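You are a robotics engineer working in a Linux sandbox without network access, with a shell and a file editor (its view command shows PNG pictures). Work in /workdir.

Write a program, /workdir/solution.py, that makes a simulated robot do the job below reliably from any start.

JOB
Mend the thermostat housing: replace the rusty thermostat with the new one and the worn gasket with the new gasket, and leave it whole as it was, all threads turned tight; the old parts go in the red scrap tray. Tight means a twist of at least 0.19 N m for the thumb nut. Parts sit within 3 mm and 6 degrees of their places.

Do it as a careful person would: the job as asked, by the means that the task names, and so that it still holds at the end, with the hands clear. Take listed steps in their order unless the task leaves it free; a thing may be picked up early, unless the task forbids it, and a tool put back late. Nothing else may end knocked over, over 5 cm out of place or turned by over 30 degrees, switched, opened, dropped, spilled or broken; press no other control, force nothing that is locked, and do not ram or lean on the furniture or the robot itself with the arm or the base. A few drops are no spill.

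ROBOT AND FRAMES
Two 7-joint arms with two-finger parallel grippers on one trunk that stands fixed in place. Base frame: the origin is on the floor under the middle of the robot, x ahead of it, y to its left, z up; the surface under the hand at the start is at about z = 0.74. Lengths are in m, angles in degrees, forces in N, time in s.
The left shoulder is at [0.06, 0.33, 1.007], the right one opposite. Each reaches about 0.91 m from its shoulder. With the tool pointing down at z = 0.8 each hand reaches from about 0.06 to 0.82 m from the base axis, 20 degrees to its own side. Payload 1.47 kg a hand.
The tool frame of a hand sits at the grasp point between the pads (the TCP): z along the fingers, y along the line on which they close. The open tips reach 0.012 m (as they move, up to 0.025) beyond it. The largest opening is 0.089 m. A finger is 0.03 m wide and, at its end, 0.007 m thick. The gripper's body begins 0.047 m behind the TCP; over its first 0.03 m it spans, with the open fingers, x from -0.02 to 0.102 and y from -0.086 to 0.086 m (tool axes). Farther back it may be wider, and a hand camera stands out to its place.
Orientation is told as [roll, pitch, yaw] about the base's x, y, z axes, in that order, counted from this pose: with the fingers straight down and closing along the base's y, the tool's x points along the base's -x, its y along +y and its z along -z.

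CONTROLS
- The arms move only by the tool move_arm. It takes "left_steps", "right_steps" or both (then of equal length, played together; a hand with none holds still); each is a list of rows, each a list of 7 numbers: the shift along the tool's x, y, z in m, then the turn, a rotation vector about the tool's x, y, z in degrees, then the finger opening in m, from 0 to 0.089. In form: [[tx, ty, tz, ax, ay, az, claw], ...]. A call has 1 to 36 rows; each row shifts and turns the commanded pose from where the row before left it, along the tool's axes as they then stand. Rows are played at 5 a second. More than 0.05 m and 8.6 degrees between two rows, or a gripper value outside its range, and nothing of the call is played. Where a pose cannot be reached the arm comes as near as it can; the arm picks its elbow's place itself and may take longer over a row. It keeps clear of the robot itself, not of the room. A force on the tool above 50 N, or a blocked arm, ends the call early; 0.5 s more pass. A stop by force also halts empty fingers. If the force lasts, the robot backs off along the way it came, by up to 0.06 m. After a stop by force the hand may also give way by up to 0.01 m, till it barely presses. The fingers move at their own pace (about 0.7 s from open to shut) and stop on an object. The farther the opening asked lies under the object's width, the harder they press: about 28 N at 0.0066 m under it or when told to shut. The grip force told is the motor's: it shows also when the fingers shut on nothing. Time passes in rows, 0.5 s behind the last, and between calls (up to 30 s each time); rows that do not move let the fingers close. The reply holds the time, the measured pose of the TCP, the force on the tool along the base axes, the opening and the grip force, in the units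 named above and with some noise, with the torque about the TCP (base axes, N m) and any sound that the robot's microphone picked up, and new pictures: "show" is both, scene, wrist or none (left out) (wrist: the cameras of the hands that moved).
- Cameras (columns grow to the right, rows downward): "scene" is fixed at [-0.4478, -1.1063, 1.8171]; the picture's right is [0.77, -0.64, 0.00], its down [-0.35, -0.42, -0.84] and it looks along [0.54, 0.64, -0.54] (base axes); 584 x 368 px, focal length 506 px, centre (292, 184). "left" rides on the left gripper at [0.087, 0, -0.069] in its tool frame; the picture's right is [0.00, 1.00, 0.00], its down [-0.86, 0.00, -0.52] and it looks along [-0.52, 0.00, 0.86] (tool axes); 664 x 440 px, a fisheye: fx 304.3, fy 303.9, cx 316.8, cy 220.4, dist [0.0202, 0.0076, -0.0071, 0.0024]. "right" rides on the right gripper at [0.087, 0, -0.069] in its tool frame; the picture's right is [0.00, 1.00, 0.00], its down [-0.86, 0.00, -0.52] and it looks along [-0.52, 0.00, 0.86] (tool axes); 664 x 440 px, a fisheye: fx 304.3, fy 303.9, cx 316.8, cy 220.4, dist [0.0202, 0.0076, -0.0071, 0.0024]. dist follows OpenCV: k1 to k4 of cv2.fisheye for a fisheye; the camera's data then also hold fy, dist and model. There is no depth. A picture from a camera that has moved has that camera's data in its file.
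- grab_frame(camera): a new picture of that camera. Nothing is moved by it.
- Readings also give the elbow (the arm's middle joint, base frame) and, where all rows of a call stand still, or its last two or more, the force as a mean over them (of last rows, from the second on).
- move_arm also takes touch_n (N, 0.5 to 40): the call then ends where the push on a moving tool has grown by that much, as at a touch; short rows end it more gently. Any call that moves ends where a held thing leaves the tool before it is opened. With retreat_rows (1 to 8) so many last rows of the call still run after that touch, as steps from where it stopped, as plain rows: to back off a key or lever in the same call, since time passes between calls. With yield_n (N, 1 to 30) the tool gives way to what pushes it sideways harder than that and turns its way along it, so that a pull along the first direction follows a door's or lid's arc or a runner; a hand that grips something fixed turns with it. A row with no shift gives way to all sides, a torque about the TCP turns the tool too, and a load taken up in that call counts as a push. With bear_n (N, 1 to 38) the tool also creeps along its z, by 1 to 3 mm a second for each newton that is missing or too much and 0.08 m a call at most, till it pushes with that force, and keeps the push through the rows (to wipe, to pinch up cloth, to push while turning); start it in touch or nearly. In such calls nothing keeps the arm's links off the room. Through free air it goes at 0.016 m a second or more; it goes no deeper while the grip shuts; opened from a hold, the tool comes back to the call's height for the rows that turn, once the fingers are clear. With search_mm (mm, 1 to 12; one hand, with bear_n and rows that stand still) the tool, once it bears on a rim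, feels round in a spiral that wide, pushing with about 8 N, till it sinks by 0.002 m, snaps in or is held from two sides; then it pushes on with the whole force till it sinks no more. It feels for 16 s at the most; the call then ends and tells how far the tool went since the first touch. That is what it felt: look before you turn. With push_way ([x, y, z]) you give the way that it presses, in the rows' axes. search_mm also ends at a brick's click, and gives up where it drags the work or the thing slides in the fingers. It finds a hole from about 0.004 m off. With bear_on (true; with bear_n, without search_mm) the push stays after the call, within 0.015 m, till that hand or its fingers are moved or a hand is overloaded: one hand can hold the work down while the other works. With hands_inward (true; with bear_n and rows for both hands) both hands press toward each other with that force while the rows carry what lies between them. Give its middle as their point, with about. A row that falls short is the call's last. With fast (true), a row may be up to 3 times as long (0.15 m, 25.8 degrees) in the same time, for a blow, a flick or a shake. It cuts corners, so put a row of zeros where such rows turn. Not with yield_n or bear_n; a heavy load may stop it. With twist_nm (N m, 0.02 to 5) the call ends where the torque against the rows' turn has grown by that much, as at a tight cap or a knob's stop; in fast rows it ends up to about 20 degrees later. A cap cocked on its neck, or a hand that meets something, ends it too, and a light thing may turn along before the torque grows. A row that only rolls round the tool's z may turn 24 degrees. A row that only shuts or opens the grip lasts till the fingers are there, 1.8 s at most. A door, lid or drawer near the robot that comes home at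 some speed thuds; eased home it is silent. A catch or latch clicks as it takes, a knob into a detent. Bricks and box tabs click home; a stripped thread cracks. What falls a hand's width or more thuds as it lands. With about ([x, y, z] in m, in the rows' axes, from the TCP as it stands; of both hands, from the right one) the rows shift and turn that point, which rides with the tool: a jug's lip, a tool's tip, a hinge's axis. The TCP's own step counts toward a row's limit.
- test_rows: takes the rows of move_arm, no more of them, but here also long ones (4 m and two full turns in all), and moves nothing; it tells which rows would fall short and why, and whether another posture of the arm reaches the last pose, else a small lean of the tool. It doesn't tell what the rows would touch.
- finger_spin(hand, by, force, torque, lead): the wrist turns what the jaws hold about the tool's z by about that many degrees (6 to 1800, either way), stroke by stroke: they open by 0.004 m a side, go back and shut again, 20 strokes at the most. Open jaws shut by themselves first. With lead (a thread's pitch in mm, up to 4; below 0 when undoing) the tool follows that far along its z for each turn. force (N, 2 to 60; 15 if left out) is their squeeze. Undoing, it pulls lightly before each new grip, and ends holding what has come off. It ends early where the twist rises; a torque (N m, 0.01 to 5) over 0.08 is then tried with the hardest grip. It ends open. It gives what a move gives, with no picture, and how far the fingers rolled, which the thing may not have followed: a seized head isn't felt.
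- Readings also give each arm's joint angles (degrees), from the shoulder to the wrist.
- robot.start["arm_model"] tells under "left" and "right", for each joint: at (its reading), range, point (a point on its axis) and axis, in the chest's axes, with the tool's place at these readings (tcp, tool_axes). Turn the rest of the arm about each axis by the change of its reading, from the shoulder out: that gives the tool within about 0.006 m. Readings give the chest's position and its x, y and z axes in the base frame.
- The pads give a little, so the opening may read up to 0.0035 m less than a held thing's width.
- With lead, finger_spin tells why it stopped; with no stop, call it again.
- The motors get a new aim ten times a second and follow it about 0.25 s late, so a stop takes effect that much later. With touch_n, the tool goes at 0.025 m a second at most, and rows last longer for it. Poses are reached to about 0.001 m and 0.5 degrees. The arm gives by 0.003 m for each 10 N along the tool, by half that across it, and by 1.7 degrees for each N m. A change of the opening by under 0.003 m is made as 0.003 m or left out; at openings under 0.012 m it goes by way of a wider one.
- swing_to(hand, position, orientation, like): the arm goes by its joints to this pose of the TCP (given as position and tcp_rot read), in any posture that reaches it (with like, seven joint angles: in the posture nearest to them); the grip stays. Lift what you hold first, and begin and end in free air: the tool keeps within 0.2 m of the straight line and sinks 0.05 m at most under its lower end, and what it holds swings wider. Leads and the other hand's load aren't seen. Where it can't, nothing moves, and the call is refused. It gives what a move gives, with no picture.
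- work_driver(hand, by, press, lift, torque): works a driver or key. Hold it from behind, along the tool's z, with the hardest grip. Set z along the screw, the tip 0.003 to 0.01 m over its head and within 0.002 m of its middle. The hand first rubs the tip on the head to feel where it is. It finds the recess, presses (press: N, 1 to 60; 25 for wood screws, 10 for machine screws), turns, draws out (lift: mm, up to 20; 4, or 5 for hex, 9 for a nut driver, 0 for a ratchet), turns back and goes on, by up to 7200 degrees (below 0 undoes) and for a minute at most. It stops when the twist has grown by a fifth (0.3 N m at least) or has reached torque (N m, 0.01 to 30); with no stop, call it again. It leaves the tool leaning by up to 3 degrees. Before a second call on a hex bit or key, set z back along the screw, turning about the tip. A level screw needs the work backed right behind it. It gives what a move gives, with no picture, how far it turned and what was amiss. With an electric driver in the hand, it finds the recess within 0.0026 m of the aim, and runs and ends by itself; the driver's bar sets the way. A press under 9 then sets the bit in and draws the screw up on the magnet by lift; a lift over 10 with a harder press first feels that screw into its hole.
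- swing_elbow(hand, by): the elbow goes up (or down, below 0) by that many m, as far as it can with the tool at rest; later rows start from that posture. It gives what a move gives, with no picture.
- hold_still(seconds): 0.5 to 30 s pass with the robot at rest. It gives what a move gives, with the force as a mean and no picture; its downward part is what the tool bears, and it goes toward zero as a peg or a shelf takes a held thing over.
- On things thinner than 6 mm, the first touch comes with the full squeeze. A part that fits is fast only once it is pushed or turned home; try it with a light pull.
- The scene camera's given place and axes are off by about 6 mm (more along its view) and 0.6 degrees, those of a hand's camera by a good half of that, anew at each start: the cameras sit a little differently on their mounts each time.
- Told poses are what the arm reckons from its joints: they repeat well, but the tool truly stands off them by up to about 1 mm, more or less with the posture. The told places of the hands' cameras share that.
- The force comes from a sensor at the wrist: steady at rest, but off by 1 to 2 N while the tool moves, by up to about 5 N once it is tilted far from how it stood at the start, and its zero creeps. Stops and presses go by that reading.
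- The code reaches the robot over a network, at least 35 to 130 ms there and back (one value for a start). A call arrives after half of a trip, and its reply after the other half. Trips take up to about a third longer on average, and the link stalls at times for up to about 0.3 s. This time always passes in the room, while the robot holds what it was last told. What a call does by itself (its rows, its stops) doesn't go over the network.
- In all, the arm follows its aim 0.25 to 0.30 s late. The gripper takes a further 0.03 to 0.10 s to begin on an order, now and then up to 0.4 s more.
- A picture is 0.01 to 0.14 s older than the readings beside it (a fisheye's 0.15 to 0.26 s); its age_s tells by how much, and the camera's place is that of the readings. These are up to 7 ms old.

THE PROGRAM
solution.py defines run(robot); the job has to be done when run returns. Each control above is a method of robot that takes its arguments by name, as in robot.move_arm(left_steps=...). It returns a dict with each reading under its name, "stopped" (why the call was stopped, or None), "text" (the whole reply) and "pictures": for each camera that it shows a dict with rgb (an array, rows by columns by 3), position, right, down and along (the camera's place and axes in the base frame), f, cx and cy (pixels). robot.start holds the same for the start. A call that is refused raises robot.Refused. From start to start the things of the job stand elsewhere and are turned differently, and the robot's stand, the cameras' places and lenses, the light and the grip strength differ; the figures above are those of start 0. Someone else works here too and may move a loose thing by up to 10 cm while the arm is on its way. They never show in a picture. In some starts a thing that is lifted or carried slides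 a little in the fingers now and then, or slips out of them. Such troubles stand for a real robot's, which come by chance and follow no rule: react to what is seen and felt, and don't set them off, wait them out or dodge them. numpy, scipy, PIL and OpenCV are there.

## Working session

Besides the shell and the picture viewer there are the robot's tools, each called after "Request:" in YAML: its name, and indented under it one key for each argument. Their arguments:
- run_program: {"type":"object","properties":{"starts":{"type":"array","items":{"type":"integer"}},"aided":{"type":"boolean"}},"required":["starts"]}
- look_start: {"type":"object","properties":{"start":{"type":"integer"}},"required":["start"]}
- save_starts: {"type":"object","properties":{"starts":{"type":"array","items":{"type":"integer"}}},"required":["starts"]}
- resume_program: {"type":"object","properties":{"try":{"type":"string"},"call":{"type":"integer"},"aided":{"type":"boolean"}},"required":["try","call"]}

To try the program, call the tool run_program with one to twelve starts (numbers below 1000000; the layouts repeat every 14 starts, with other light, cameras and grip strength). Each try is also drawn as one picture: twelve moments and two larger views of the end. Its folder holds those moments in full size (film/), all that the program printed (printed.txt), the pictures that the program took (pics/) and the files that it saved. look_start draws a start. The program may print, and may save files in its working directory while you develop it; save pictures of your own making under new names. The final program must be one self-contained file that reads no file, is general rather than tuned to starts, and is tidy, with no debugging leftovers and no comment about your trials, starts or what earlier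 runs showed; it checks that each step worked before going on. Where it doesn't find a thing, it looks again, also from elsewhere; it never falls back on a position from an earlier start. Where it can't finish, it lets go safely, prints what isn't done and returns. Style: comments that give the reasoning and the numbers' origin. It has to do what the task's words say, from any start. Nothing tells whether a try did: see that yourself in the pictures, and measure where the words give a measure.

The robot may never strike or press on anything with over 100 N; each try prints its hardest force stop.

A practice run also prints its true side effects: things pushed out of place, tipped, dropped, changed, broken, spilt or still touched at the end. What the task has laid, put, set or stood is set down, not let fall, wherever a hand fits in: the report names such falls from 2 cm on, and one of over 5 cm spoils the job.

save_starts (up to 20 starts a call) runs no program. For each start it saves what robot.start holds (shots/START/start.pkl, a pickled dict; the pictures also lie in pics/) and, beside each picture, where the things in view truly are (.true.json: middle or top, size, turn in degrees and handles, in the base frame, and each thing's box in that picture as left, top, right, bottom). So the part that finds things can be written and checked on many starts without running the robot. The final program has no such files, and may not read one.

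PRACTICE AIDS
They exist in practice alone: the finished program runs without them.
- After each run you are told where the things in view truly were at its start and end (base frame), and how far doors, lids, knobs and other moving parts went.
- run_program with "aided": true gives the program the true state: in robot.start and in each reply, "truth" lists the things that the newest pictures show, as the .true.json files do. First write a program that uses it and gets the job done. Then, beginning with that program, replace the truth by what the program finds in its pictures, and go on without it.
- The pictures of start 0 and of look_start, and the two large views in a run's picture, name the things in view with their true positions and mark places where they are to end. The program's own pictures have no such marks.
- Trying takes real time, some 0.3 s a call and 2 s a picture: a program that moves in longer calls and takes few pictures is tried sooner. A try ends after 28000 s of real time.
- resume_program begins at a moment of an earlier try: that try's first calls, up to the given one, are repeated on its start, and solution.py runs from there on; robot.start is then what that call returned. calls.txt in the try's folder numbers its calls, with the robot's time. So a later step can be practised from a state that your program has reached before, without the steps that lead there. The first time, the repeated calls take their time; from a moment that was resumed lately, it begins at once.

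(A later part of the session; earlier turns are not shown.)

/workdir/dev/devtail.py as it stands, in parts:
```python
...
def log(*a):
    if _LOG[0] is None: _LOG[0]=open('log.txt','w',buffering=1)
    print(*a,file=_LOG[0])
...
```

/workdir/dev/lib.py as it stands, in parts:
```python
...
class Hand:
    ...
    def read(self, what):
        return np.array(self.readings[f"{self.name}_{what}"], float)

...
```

```bash
cd /workdir; ls runs/017_start1 | grep -v pkl; cat runs/017_start1/printed.txt | tail -20; tail -5 runs/017_start1/calls.txt | cut -c1-300
```

```text
calls.txt
film
film.png
log.txt
pics
printed.txt
solution.py
384 728.2 s move_arm
385 729.2 s move_arm
386 732.2 s move_arm
387 733.8 s swing_to
388 736.2 s swing_to
```

```bash
cd /workdir; for r in 017_start1 017_start13 017_start2 017_start7; do echo == $r; grep -E "twist_nm|TIGHTEN|TEXT" runs/$r/log.txt | sed -E 's/ rot\[[^]]*\]//; s/ +/ /g; s/\[ /[/g; s/d\[[^]]*\]//; s/the torque grew.*//' | cut -c1-170; done
```

```text
== 017_start1
 282 523.2 r 13r  a[0. 0. 300.1] twist_nm=0.2 -> [594.7 24.3 865.6] w25.6 F[-2. -4.3 -0.3] T0.01 J7 138 
 286 532.7 r 13r  a[0. 0. 296.1] twist_nm=0.2 -> [594.6 24. 865.1] w25.6 F[-1.8 -3.9 -0.2] T0.03 J7 138 
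 290 542.1 r 13r  a[0. 0. 295.6] twist_nm=0.2 -> [594.8 24.3 865. ] w26.0 F[-1.3 -2.4 -0.3] T0.01 J7 138 
 294 551.5 r 13r  a[0. 0. 295.8] twist_nm=0.2 -> [594.7 23.9 864.9] w26.0 F[-1.2 -3.8 -0.1] T0.02 J7 137 
 298 560.9 r 13r  a[0. 0. 295.8] twist_nm=0.2 -> [594.9 24.1 864.9] w26.0 F[-1.8 -3.1 2.1] T0.03 J7 138 
 302 570.5 r 13r  a[0. 0. 295.4] twist_nm=0.2 -> [594.6 24. 864. ] w25.6 F[-2.1 -3.6 -0.8] T0.00 J7 138 
 306 579.4 r 13r  a[0. 0. 295.7] twist_nm=0.2 -> [594.5 24.5 864.3] w25.6 F[-1.8 -1.3 -0.6] T-0.07 J7 20 STOP stopped in row 9 (right hand): 
TIGHTEN left thumb nut
 310 586.8 r 8r  a[0. 0. 32.] twist_nm=0.3 -> [594.8 24.3 866.2] w25.6 F[-0.6 -0.6 -0.7] T-0.16 J7 -129 STOP stopped in row 5 (right hand): 
 338 635.5 r 13r  a[0. 0. 299.7] twist_nm=0.2 -> [594.7 -83.7 865.9] w25.6 F[-2.9 -3.7 -0.4] T0.02 J7 136 
 342 644.9 r 13r  a[0. 0. 294.2] twist_nm=0.2 -> [594.8 -83.7 865.3] w26.0 F[-2.8 -3.7 -0.6] T0.02 J7 136 
 346 654.3 r 13r  a[0. 0. 294.6] twist_nm=0.2 -> [594.9 -83.7 865.5] w26.0 F[-3.2 -3.1 1.6] T0.03 J7 137 
 350 664.2 r 13r  a[0. 0. 294.4] twist_nm=0.2 -> [595. -83.6 865.3] w26.0 F[-3.2 -3.5 1.7] T0.02 J7 136 
 354 674.1 r 13r  a[0. 0. 294.4] twist_nm=0.2 -> [594.8 -83.7 864.8] w26.0 F[-2.2 -3.8 -0.7] T0.03 J7 136 
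 358 682.8 r 13r  a[0. 0. 294.7] twist_nm=0.2 -> [594.5 -83.4 865. ] w25.6 F[-0.3 -1.4 -0.4] T0.02 J7 37 STOP stopped in row 10 (right hand): 
TIGHTEN right thumb nut
 362 690.2 r 8r  a[0. 0. 32.] twist_nm=0.3 -> [594.7 -83.3 865.4] w26.0 F[-0.9 -0.7 -0.2] T0.02 J7 -114 
 363 692.4 r 8r  a[0. 0. 32.] twist_nm=0.3 -> [594.9 -83.2 865.3] w26.0 F[1.7 0.8 -0.2] T0.04 J7 -84 
 364 694.6 r 8r  a[0. 0. 32.] twist_nm=0.3 -> [595.1 -83.4 865.3] w26.0 F[1.4 1.5 -0.4] T0.03 J7 -55 
 365 696.8 r 8r  a[0. 0. 32.] twist_nm=0.3 -> [595.2 -83.5 865.2] w26.0 F[1.7 0.1 -0.3] T0.03 J7 -25 
 366 699.0 r 8r  a[0. 0. 32.] twist_nm=0.3 -> [595.3 -83.7 865.1] w26.0 F[1.9 0. -0.4] T0.02 J7 5 
 367 701.2 r 8r  a[0. 0. 32.] twist_nm=0.3 -> [595.3 -84. 864.9] w26.0 F[2.1 0.3 -0.6] T0.02 J7 34 
TIGHTEN left thumb nut
 384 728.2 r 8r  a[0. 0. 32.] twist_nm=0.3 -> [594.7 24.2 866.1] w25.6 F[-0.4 -0.9 -0.6] T-0.13 J7 -133 STOP stopped in row 4 (right hand): 
== 017_start13
 309 566.2 r 13r  a[0. 0. 302.8] twist_nm=0.2 -> [644.7 23. 865.9] w25.5 F[-0.3 -1.4 0.9] T-0.03 J7 141 
 313 575.8 r 13r  a[0. 0. 298.5] twist_nm=0.2 -> [644.6 23.2 865.5] w25.5 F[0.2 -0.6 0.3] T-0.02 J7 141 
 317 585.4 r 13r  a[0. 0. 300.1] twist_nm=0.2 -> [645. 23.4 865.5] w26.0 F[-0.3 -0.7 0.5] T-0.01 J7 142 
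 321 595.0 r 13r  a[0. 0. 300.4] twist_nm=0.2 -> [644.9 23.3 865.4] w25.5 F[-0.2 -0.5 2.6] T0.00 J7 142 
 325 604.5 r 13r  a[0. 0. 300.] twist_nm=0.2 -> [644.9 23.2 865.4] w25.5 F[-0.4 -0.5 2.8] T-0.03 J7 142 
 329 614.1 r 13r  a[0. 0. 300.3] twist_nm=0.2 -> [644.7 22.9 864.9] w26.0 F[0. -0.4 2.9] T-0.02 J7 142 
 333 622.6 r 13r  a[0. 0. 299.3] twist_nm=0.2 -> [643.7 22.9 864.9] w25.5 F[-1.8 -1.1 1.1] T-0.07 J7 -4 STOP stopped in row 8 (right hand): 
TIGHTEN left thumb nut
 337 629.3 r 8r  a[0. 0. 32.] twist_nm=0.3 -> [645.8 23.1 866.2] w25.5 F[-0.8 -0.7 0.8] T-0.18 J7 -136 STOP stopped in row 4 (right hand): 
 365 680.3 r 13r  a[0. 0. 300.2] twist_nm=0.2 -> [645. -84.6 865.7] w25.5 F[-0.5 2.2 2.6] T0.01 J7 137 
 369 690.0 r 13r  a[0. 0. 295.2] twist_nm=0.2 -> [644.9 -84.5 865.4] w25.5 F[0.4 2.1 0.5] T0.02 J7 137 
 373 699.7 r 13r  a[0. 0. 294.9] twist_nm=0.2 -> [645.1 -84.4 864.8] w25.5 F[0.4 1.5 0.3] T0.00 J7 136 
 377 709.4 r 13r  a[0. 0. 294.9] twist_nm=0.2 -> [644.9 -84.7 864.9] w25.5 F[1.2 2.1 0.1] T0.02 J7 137 
 381 718.9 r 13r  a[0. 0. 295.] twist_nm=0.2 -> [644.9 -84.6 864.6] w26.0 F[0.9 2. 0.4] T-0.02 J7 137 
 385 728.3 r 13r  a[0. 0. 294.5] twist_nm=0.2 -> [645.2 -84.4 864.5] w26.0 F[-0.2 2. 2.1] T0.01 J7 137 
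 389 737.4 r 13r  a[0. 0. 296.2] twist_nm=0.2 -> [644.9 -84.5 864.7] w25.5 F[1.1 0.4 0.8] T-0.07 J7 42 STOP stopped in row 10 (right hand): 
TIGHTEN right thumb nut
 393 745.2 r 8r  a[0. 0. 32.] twist_nm=0.3 -> [644.1 -84.3 866. ] w25.5 F[0. -0.1 0.5] T-0.17 J7 -126 STOP stopped in row 6 (right hand): 
TIGHTEN left thumb nut
 410 769.2 r 8r  a[0. 0. 32.] twist_nm=0.3 -> [644.4 23.1 866.1] w25.5 F[0. -1. 0.] T-0.22 J7 -153 STOP stopped in row 3 (right hand): 
== 017_start2
 270 512.0 l 13r  a[0. 0. 299.6] twist_nm=0.2 -> [644.3 74.5 866.2] w25.5 F[-1.2 -2.3 -0.3] T0.00 J7 -137 
 274 521.5 l 13r  a[0. 0. 295.2] twist_nm=0.2 -> [644.9 74.6 865.7] w25.5 F[-1.5 -2.1 -0.1] T0.01 J7 -137 
 278 530.8 l 13r  a[0. 0. 296.1] twist_nm=0.2 -> [644.8 74.5 865.2] w25.5 F[-1.4 -0.9 -0.4] T-0.01 J7 -137 
 282 540.2 l 13r  a[0. 0. 295.9] twist_nm=0.2 -> [644.2 74.7 865.5] w25.8 F[-0.2 -2.8 -0.4] T-0.03 J7 -137 
 286 549.6 l 13r  a[0. 0. 295.4] twist_nm=0.2 -> [644.8 74.6 865.1] w25.8 F[-0.9 -4.1 -0.4] T0.02 J7 -138 
 290 559.0 l 13r  a[0. 0. 295.6] twist_nm=0.2 -> [644.5 74.5 865. ] w25.8 F[0.1 -2.9 -0.5] T-0.03 J7 -137 
 294 567.8 l 13r  a[0. 0. 295.6] twist_nm=0.2 -> [645. 75.5 864.8] w25.8 F[0.6 0.2 -0.6] T-0.12 J7 -39 STOP stopped in row 10 (left hand): 
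TIGHTEN left thumb nut
 298 574.9 l 8r  a[0. 0. 32.] twist_nm=0.3 -> [645. 74.7 866.9] w25.5 F[0.4 -0.2 -0.4] T-0.22 J7 132 STOP stopped in row 4 (left hand): 
 325 622.8 l 13r  a[0. 0. 302.6] twist_nm=0.2 -> [645.1 -33.4 866.2] w25.8 F[-0.7 -0.2 -0.5] T-0.02 J7 -142 
 329 632.0 l 13r  a[0. 0. 300.4] twist_nm=0.2 -> [645.1 -33.5 866. ] w25.5 F[-0.7 0.4 2. ] T-0.01 J7 -142 
 333 641.1 l 13r  a[0. 0. 299.7] twist_nm=0.2 -> [645.5 -33.5 865.7] w25.8 F[-0.5 -1.1 -0.2] T-0.01 J7 -141 
 337 650.5 l 13r  a[0. 0. 299.8] twist_nm=0.2 -> [645.4 -33.5 865.6] w25.8 F[0.2 0.1 0.5] T0.00 J7 -142 
 341 659.9 l 13r  a[0. 0. 300.8] twist_nm=0.2 -> [645.4 -33.5 865.2] w25.5 F[-0.4 -0.3 -0.4] T-0.04 J7 -143 
 345 669.3 l 13r  a[0. 0. 300.9] twist_nm=0.2 -> [645.2 -33.6 864.8] w25.8 F[-0.2 -0.5 -0.4] T-0.02 J7 -143 
 349 677.6 l 13r  a[0. 0. 300.9] twist_nm=0.2 -> [645.1 -33.8 865. ] w25.5 F[-1.5 0.7 -0.2] T-0.08 J7 7 STOP stopped in row 8 (left hand): 
TIGHTEN right thumb nut
 353 684.5 l 8r  a[0. 0. 32.] twist_nm=0.3 -> [645. -33. 866.] w25.5 F[0.2 -0.4 -0.2] T-0.18 J7 137 STOP stopped in row 4 (left hand): 
TIGHTEN left thumb nut
 370 708.7 l 8r  a[0. 0. 32.] twist_nm=0.3 -> [644.5 74.9 866.9] w25.5 F[0. 0.4 0. ] T-0.23 J7 152 STOP stopped in row 3 (left hand): 
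== 017_start7
 391 679.9 l 13r  a[0. 0. 300.7] twist_nm=0.2 -> [644.4 224.5 866.3] w25.1 F[-4.8 -3.4 1.7] T0.01 J7 -136 
 395 689.6 l 13r  a[0. 0. 294.9] twist_nm=0.2 -> [643.8 224.3 865.8] w25.5 F[-5.3 -3.4 1.2] T0.01 J7 -137 
 399 699.6 l 13r  a[0. 0. 294.6] twist_nm=0.2 -> [644.1 224.5 865.2] w25.5 F[-4.4 -3.3 1.1] T0.01 J7 -137 
 403 709.3 l 13r  a[0. 0. 294.8] twist_nm=0.2 -> [644.1 224.4 865.3] w25.5 F[-5.1 -3.2 0.3] T0.00 J7 -136 
 407 719.0 l 13r  a[0. 0. 294.8] twist_nm=0.2 -> [644.1 224.3 864.7] w25.5 F[-4.1 -3.4 0.2] T-0.01 J7 -137 
 411 729.2 l 13r  a[0. 0. 295.] twist_nm=0.2 -> [643.9 224.3 864.4] w25.8 F[-4.5 -3.5 0.8] T0.01 J7 -137 
 415 738.9 l 13r  a[0. 0. 295.1] twist_nm=0.2 -> [646.1 228.6 864.6] w25.5 F[0.6 0.1 0.3] T-0.06 J7 -82 STOP stopped in row 11 (left hand): 
TIGHTEN left thumb nut
 419 746.4 l 8r  a[0. 0. 32.] twist_nm=0.3 -> [644.6 225.7 865.6] w25.5 F[0.7 -0.3 0.3] T-0.09 J7 126 STOP stopped in row 5 (left hand): 
 443 790.6 l 13r  a[0. 0. 299.2] twist_nm=0.2 -> [644.1 116.5 867.1] w25.5 F[-3.2 -3.4 0.1] T0.02 J7 -137 
 447 800.9 l 13r  a[0. 0. 295.] twist_nm=0.2 -> [644.6 116.5 867.3] w25.5 F[-5.1 -2.1 1.5] T0.01 J7 -137 
 451 810.6 l 13r  a[0. 0. 294.7] twist_nm=0.2 -> [644.3 116.4 866.7] w25.5 F[-4. -2.3 -0.1] T0.01 J7 -137 
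 455 820.3 l 13r  a[0. 0. 295.] twist_nm=0.2 -> [644.1 116.4 866.5] w25.5 F[-6. -1.5 2.7] T0.02 J7 -137 
 459 830.1 l 13r  a[0. 0. 294.9] twist_nm=0.2 -> [644.2 116.3 866.6] w25.5 F[-3.8 -2.4 1.9] T0.01 J7 -137 
 463 840.2 l 13r  a[0. 0. 295.3] twist_nm=0.2 -> [644.6 116.5 865.4] w25.5 F[-4. -2.2 0.5] T0.00 J7 -137 
 467 849.4 l 13r  a[0. 0. 294.9] twist_nm=0.2 -> [644.8 117.8 866.1] w25.5 F[-1.4 2. -0.1] T-0.07 J7 -47 STOP stopped in row 10 (left hand): 
TIGHTEN right thumb nut
 471 855.5 l 8r  a[0. 0. 32.] twist_nm=0.3 -> [645.1 116.7 866.5] w25.5 F[-0.5 -0.2 -0.4] T-0.14 J7 139 STOP stopped in row 3 (left hand): 
TIGHTEN left thumb nut
 486 875.2 l 8r  a[0. 0. 32.] twist_nm=0.3 -> [644.4 225. 866.2] w25.5 F[-0.4 -0.4 -0.2] T-0.11 J7 149 STOP stopped in row 3 (left hand): 
```

```bash
cd /workdir; python3 - <<'E'
import re,glob,collections,numpy as np
D=collections.defaultdict(list)
for f in glob.glob('runs/017_*/log.txt'):
    L=open(f).read().split('\n'); head=''; prev=None
    for l in L:
        if re.match('[A-Z]',l): head=l.split()[0]
        m=re.match(r'\s+fit (.*?) q(\S+) l(\S+) s(\S+) \[',l)
        if m:
            n=m[1].replace('left ','').replace('right ',''); s=float(m[4])
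            if prev and prev[0]==n: D[(n,head)][-1]=max(prev[1],s); prev=None
            else: D[(n,head)].append(s); prev=(n,s)
        else: prev=None
for k in sorted(D): v=np.array(D[k]); print(k,len(v),np.percentile(v,[0,10,50,100]).round(2))
E
cat dev/dv.py; cat dev/t28.py
```

```text
('housing', '') 6 [0.47 0.5  0.54 0.59]
('housing', 'LINE_UP') 33 [0.35 0.38 0.6  0.72]
('leaflet', '') 6 [0.65 0.68 0.72 0.85]
('new gasket', '') 6 [0.77 0.78 0.82 0.87]
('new gasket', 'INSERT') 5 [0.81 0.82 0.84 0.85]
('new gasket', 'LINE_UP') 19 [0.83 0.84 0.85 0.89]
('new gasket', 'PARK') 4 [0.87 0.87 0.89 0.91]
('new gasket', 'PICK') 3 [0.87 0.87 0.88 0.9 ]
('new gasket', 'SET_DOWN') 2 [0.88 0.88 0.9  0.91]
('new thermostat', '') 6 [0.59 0.6  0.62 0.68]
('new thermostat', 'FIND') 5 [0.3  0.31 0.33 0.37]
('new thermostat', 'INSERT') 4 [0.62 0.64 0.68 0.72]
('new thermostat', 'LINE_UP') 8 [0.52 0.54 0.6  0.73]
('new thermostat', 'PARK') 8 [0.21 0.26 0.34 0.83]
('new thermostat', 'PICK') 13 [0.79 0.8  0.81 0.86]
('rusty thermostat', 'PARK') 1 [0.44 0.44 0.44 0.44]
('rusty thermostat', 'PICK') 5 [0.45 0.47 0.5  0.54]
('rusty thermostat', 'SET_DOWN') 12 [0.54 0.56 0.62 0.81]
('scrap tray', '') 6 [0.74 0.76 0.82 0.88]
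('scrap tray', 'SET_DOWN') 12 [0.65 0.67 0.84 0.92]
('thumb nut', 'CHECK_NUT') 4 [0.52 0.52 0.57 0.63]
('thumb nut', 'LINE_UP') 8 [0.7  0.71 0.76 0.81]
('thumb nut', 'PARK') 2 [0.62 0.64 0.7  0.78]
('thumb nut', 'PICK') 18 [0.5  0.57 0.66 0.77]
('thumb nut', 'SCREW_ON') 8 [0.73 0.74 0.79 0.81]
('thumb nut', 'SET_DOWN') 24 [0.63 0.66 0.74 0.79]
('water outlet', 'INSERT') 6 [0.86 0.88 0.9  0.92]
('water outlet', 'LINE_UP') 13 [0.43 0.49 0.86 0.9 ]
('water outlet', 'PARK') 6 [0.37 0.38 0.4  0.43]
('water outlet', 'PICK') 12 [0.41 0.43 0.51 0.62]
('water outlet', 'SET_DOWN') 12 [0.53 0.56 0.63 0.67]
('worn gasket', 'PICK') 6 [0.64 0.64 0.64 0.66]
('worn gasket', 'SET_DOWN') 12 [0.53 0.56 0.67 0.77]
import pickle,json,glob,sys,time
from lib import *
import lib
from PIL import Image
np.set_printoptions(suppress=True,precision=3,linewidth=170)
R0=np.diag([-1.,1.,-1.])
def rot(rpy): return Rotation.from_euler('xyz',rpy,degrees=True).as_matrix()@R0
def mkview(pic,rd,mounts,h=None):
    if h is None: h=min(('left','right'),key=lambda h:np.linalg.norm(np.array(rd[h+'_position'])-pic['position']))
    tool=pose(rd[h+'_position'],rot(rd[h+'_tcp_rot']))
    if h not in mounts: mounts[h]=Mount(pic,tool); mounts[h].place=np.array([0.087,0,-0.069])
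    v=View(pic,mounts[h],tool,rd[h+'_width']); v.h=h; v.rd=rd
    return v
def lv(f,mounts=None):
    d=pickle.load(open('/workdir/runs/'+f+'.pkl','rb')); v=mkview(d['pic'],d['rd'],{} if mounts is None else mounts); v.truth=d.get('truth') or d['rd'].get('truth') or json.load(open('/workdir/shots/0/pics/000_scene.true.json'))['things']; v.name=f; return v
def startviews(i,mounts=None):
    s=pickle.load(open(f'/workdir/shots/{i}/start.pkl','rb')); mounts={} if mounts is None else mounts; out=[]
    for h in('left','right'):
        v=mkview(s['pictures'][h],s,mounts,h); v.truth=json.load(open(f'/workdir/shots/{i}/pics/000_{h}.true.json'))['things']; v.name=f'{i}{h}'; out.append(v)
    return out
def tru(v,name): return [t for t in v.truth if t['name']==name and 'centre' in t]
def overlay(v,items,zoom=3,half=110,centre=None,gain=1.3):
    if centre is None: centre=v.project(carry_points(items[0][1],items[0][0].middle))
    M=np.array([[zoom,0,zoom*(half-centre[0])],[0,zoom,zoom*(half-centre[1])]],float); n=int(2*half*zoom)
    im=cv2.warpAffine(np.clip(v.picture['rgb']*float(gain),0,255).astype(np.uint8),M,(n,n),flags=cv2.INTER_CUBIC)
    for k,(sh,fr) in enumerate(items):
        eye=v.camera()[:3,3]; e=sh.seen_from(carry_points(inverse(fr),eye)); P=carry_points(fr,e.point); ok=np.ones(len(P),bool)
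        for s2,f2 in items:
            if f2 is not fr: ok&=~s2.hides(carry_points(inverse(f2),P),carry_points(inverse(f2),eye))
        uv=v.project(P[ok]); c=sample(v.clear,uv)>0.5 if len(uv) else []
        for (x,y),r,cl in zip(uv@M[:,:2].T+M[:,2],e.rim[ok],c):
            if abs(x)<5000 and abs(y)<5000: cv2.circle(im,(int(x*16),int(y*16)),14,((255,255,0) if r else (255,0,255)) if cl else (255,0,0),-1,cv2.LINE_AA,4)
    cv2.putText(im,getattr(v,'name',''),(5,15),0,0.5,(255,255,255),1)
    return im
def sheet(ims,cols,f='/tmp/a.png'):
    h=max(i.shape[0] for i in ims);w=max(i.shape[1] for i in ims); rows=(len(ims)+cols-1)//cols
    M=np.zeros((rows*h,cols*w,3),np.uint8)
    for k,im in enumerate(ims): M[k//cols*h:k//cols*h+im.shape[0],k%cols*w:k%cols*w+im.shape[1]]=im if im.ndim==3 else im[...,None]
    Image.fromarray(M).save(f)
def hpose(v):
    t=tru(v,'worn gasket')[0]['centre']; return pose([t[0],t[1],BENCH])
def up(fr,z,y=0): return fr@pose([0,y*MM,z*MM])
def closed(H): return [(gasket_shape('rust'),up(H,64)),(OUTLET,up(H,68)),(NUT,up(H,78,54)),(NUT,up(H,78,-54))]

def cal(st):
    MC=pickle.load(open('/workdir/dev/mounts.pkl','rb')); out={}
    for h in('left','right'):
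        m=Mount.__new__(Mount); m.place=np.array([0.087,0,-0.069]); m.change=MC[st][h].copy(); out[h]=m
    return out
def lc(f): return lv(f,cal(int(f.split('/')[0].split('start')[1])))
def names(pat): return [f[14:-4] for f in sorted(glob.glob('/workdir/runs/'+pat+'.pkl'))]
def alltruth(i):
    T={}
    for c in('scene','left','right'):
        for t in json.load(open(f'/workdir/shots/{i}/pics/000_{c}.true.json'))['things']:
            if 'centre' in t or 'top' in t: T[t['name']]=t
    for n in names(f'01[23]_start{i%14}/*'):
        for t in pickle.load(open('/workdir/runs/'+n+'.pkl','rb'))['truth'] or []:
            if 'centre' in t or 'top' in t: T.setdefault(t['name'],t)
    return T
def calibrated_start(i):
    out=[]
    for v in startviews(i):
        align_camera(View(v.picture,v.mount,v.tool,None)); u=View(v.picture,v.mount,v.tool,0.089); u.name=v.name; u.truth=v.truth; u.h=v.h; out.append(u)
    return out
def lj(f):
    """a picture of a job run, with its calibrated mount and the frames known then"""
    d=pickle.load(open('/workdir/runs/'+f+'.pkl','rb')); h='left' if f[-1]=='l' else 'right'
    m=Mount.__new__(Mount); m.place,m.change=d['mount']; v=mkview(d['pic'],d['rd'],{h:m},h); v.truth=d['truth']; v.name=f; v.frames=d['frames']; v.held=d['held']; return v
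def benchof(v):
    b=Bench()
    for t in b.things: t.frame=v.frames.get(t.name)
    b.by={t.name:t for t in b.things}; return b
from dv import *
ims=[]
def test(ns,name,middle):
    V=[lj(n) for n in ns]; b=benchof(V[0]); part=b.by[name]; part.frame=None; t0=time.time()
    t=tru(V[0],name)[0]; up=b.fit_upright(part,V,middle,0.2); f=b.fit_fallen(part,V,middle,0.2)
    print(ns,'upright %.2f fallen q%.2f l%.2f s%.2f'%(score(up),f.quality,f.likeness,score(f)),'tilt %.0f/%d'%(angle_between(f.frame[:3,2],Z),t['tilt']),((t['centre']-carry_points(f.frame,part.shape.middle))*1e3).round(1),'%.1fs'%(time.time()-t0))
    for v in V: ims.append(overlay(v,[(part.shape,f.frame)],2.5 if 'therm' in name else 1,40 if 'therm' in name else 100))
test(['018_start12/194l','018_start12/200l'],'new thermostat',(0.45,0.01))
test(['018_start12/196l','018_start12/198l'],'new thermostat',(0.45,0.01))
test(['017_start12/194l','017_start12/196l'],'new thermostat',(0.45,0.01))
test(['015_start13/282l','015_start13/284l'],'new thermostat',(0.57,-0.03))
test(['018_start12/267l','018_start12/269l'],'water outlet',(0.55,0.17))
test(['018_start12/263l','018_start12/265l'],'water outlet',(0.55,0.17))
sheet(ims,6)
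```

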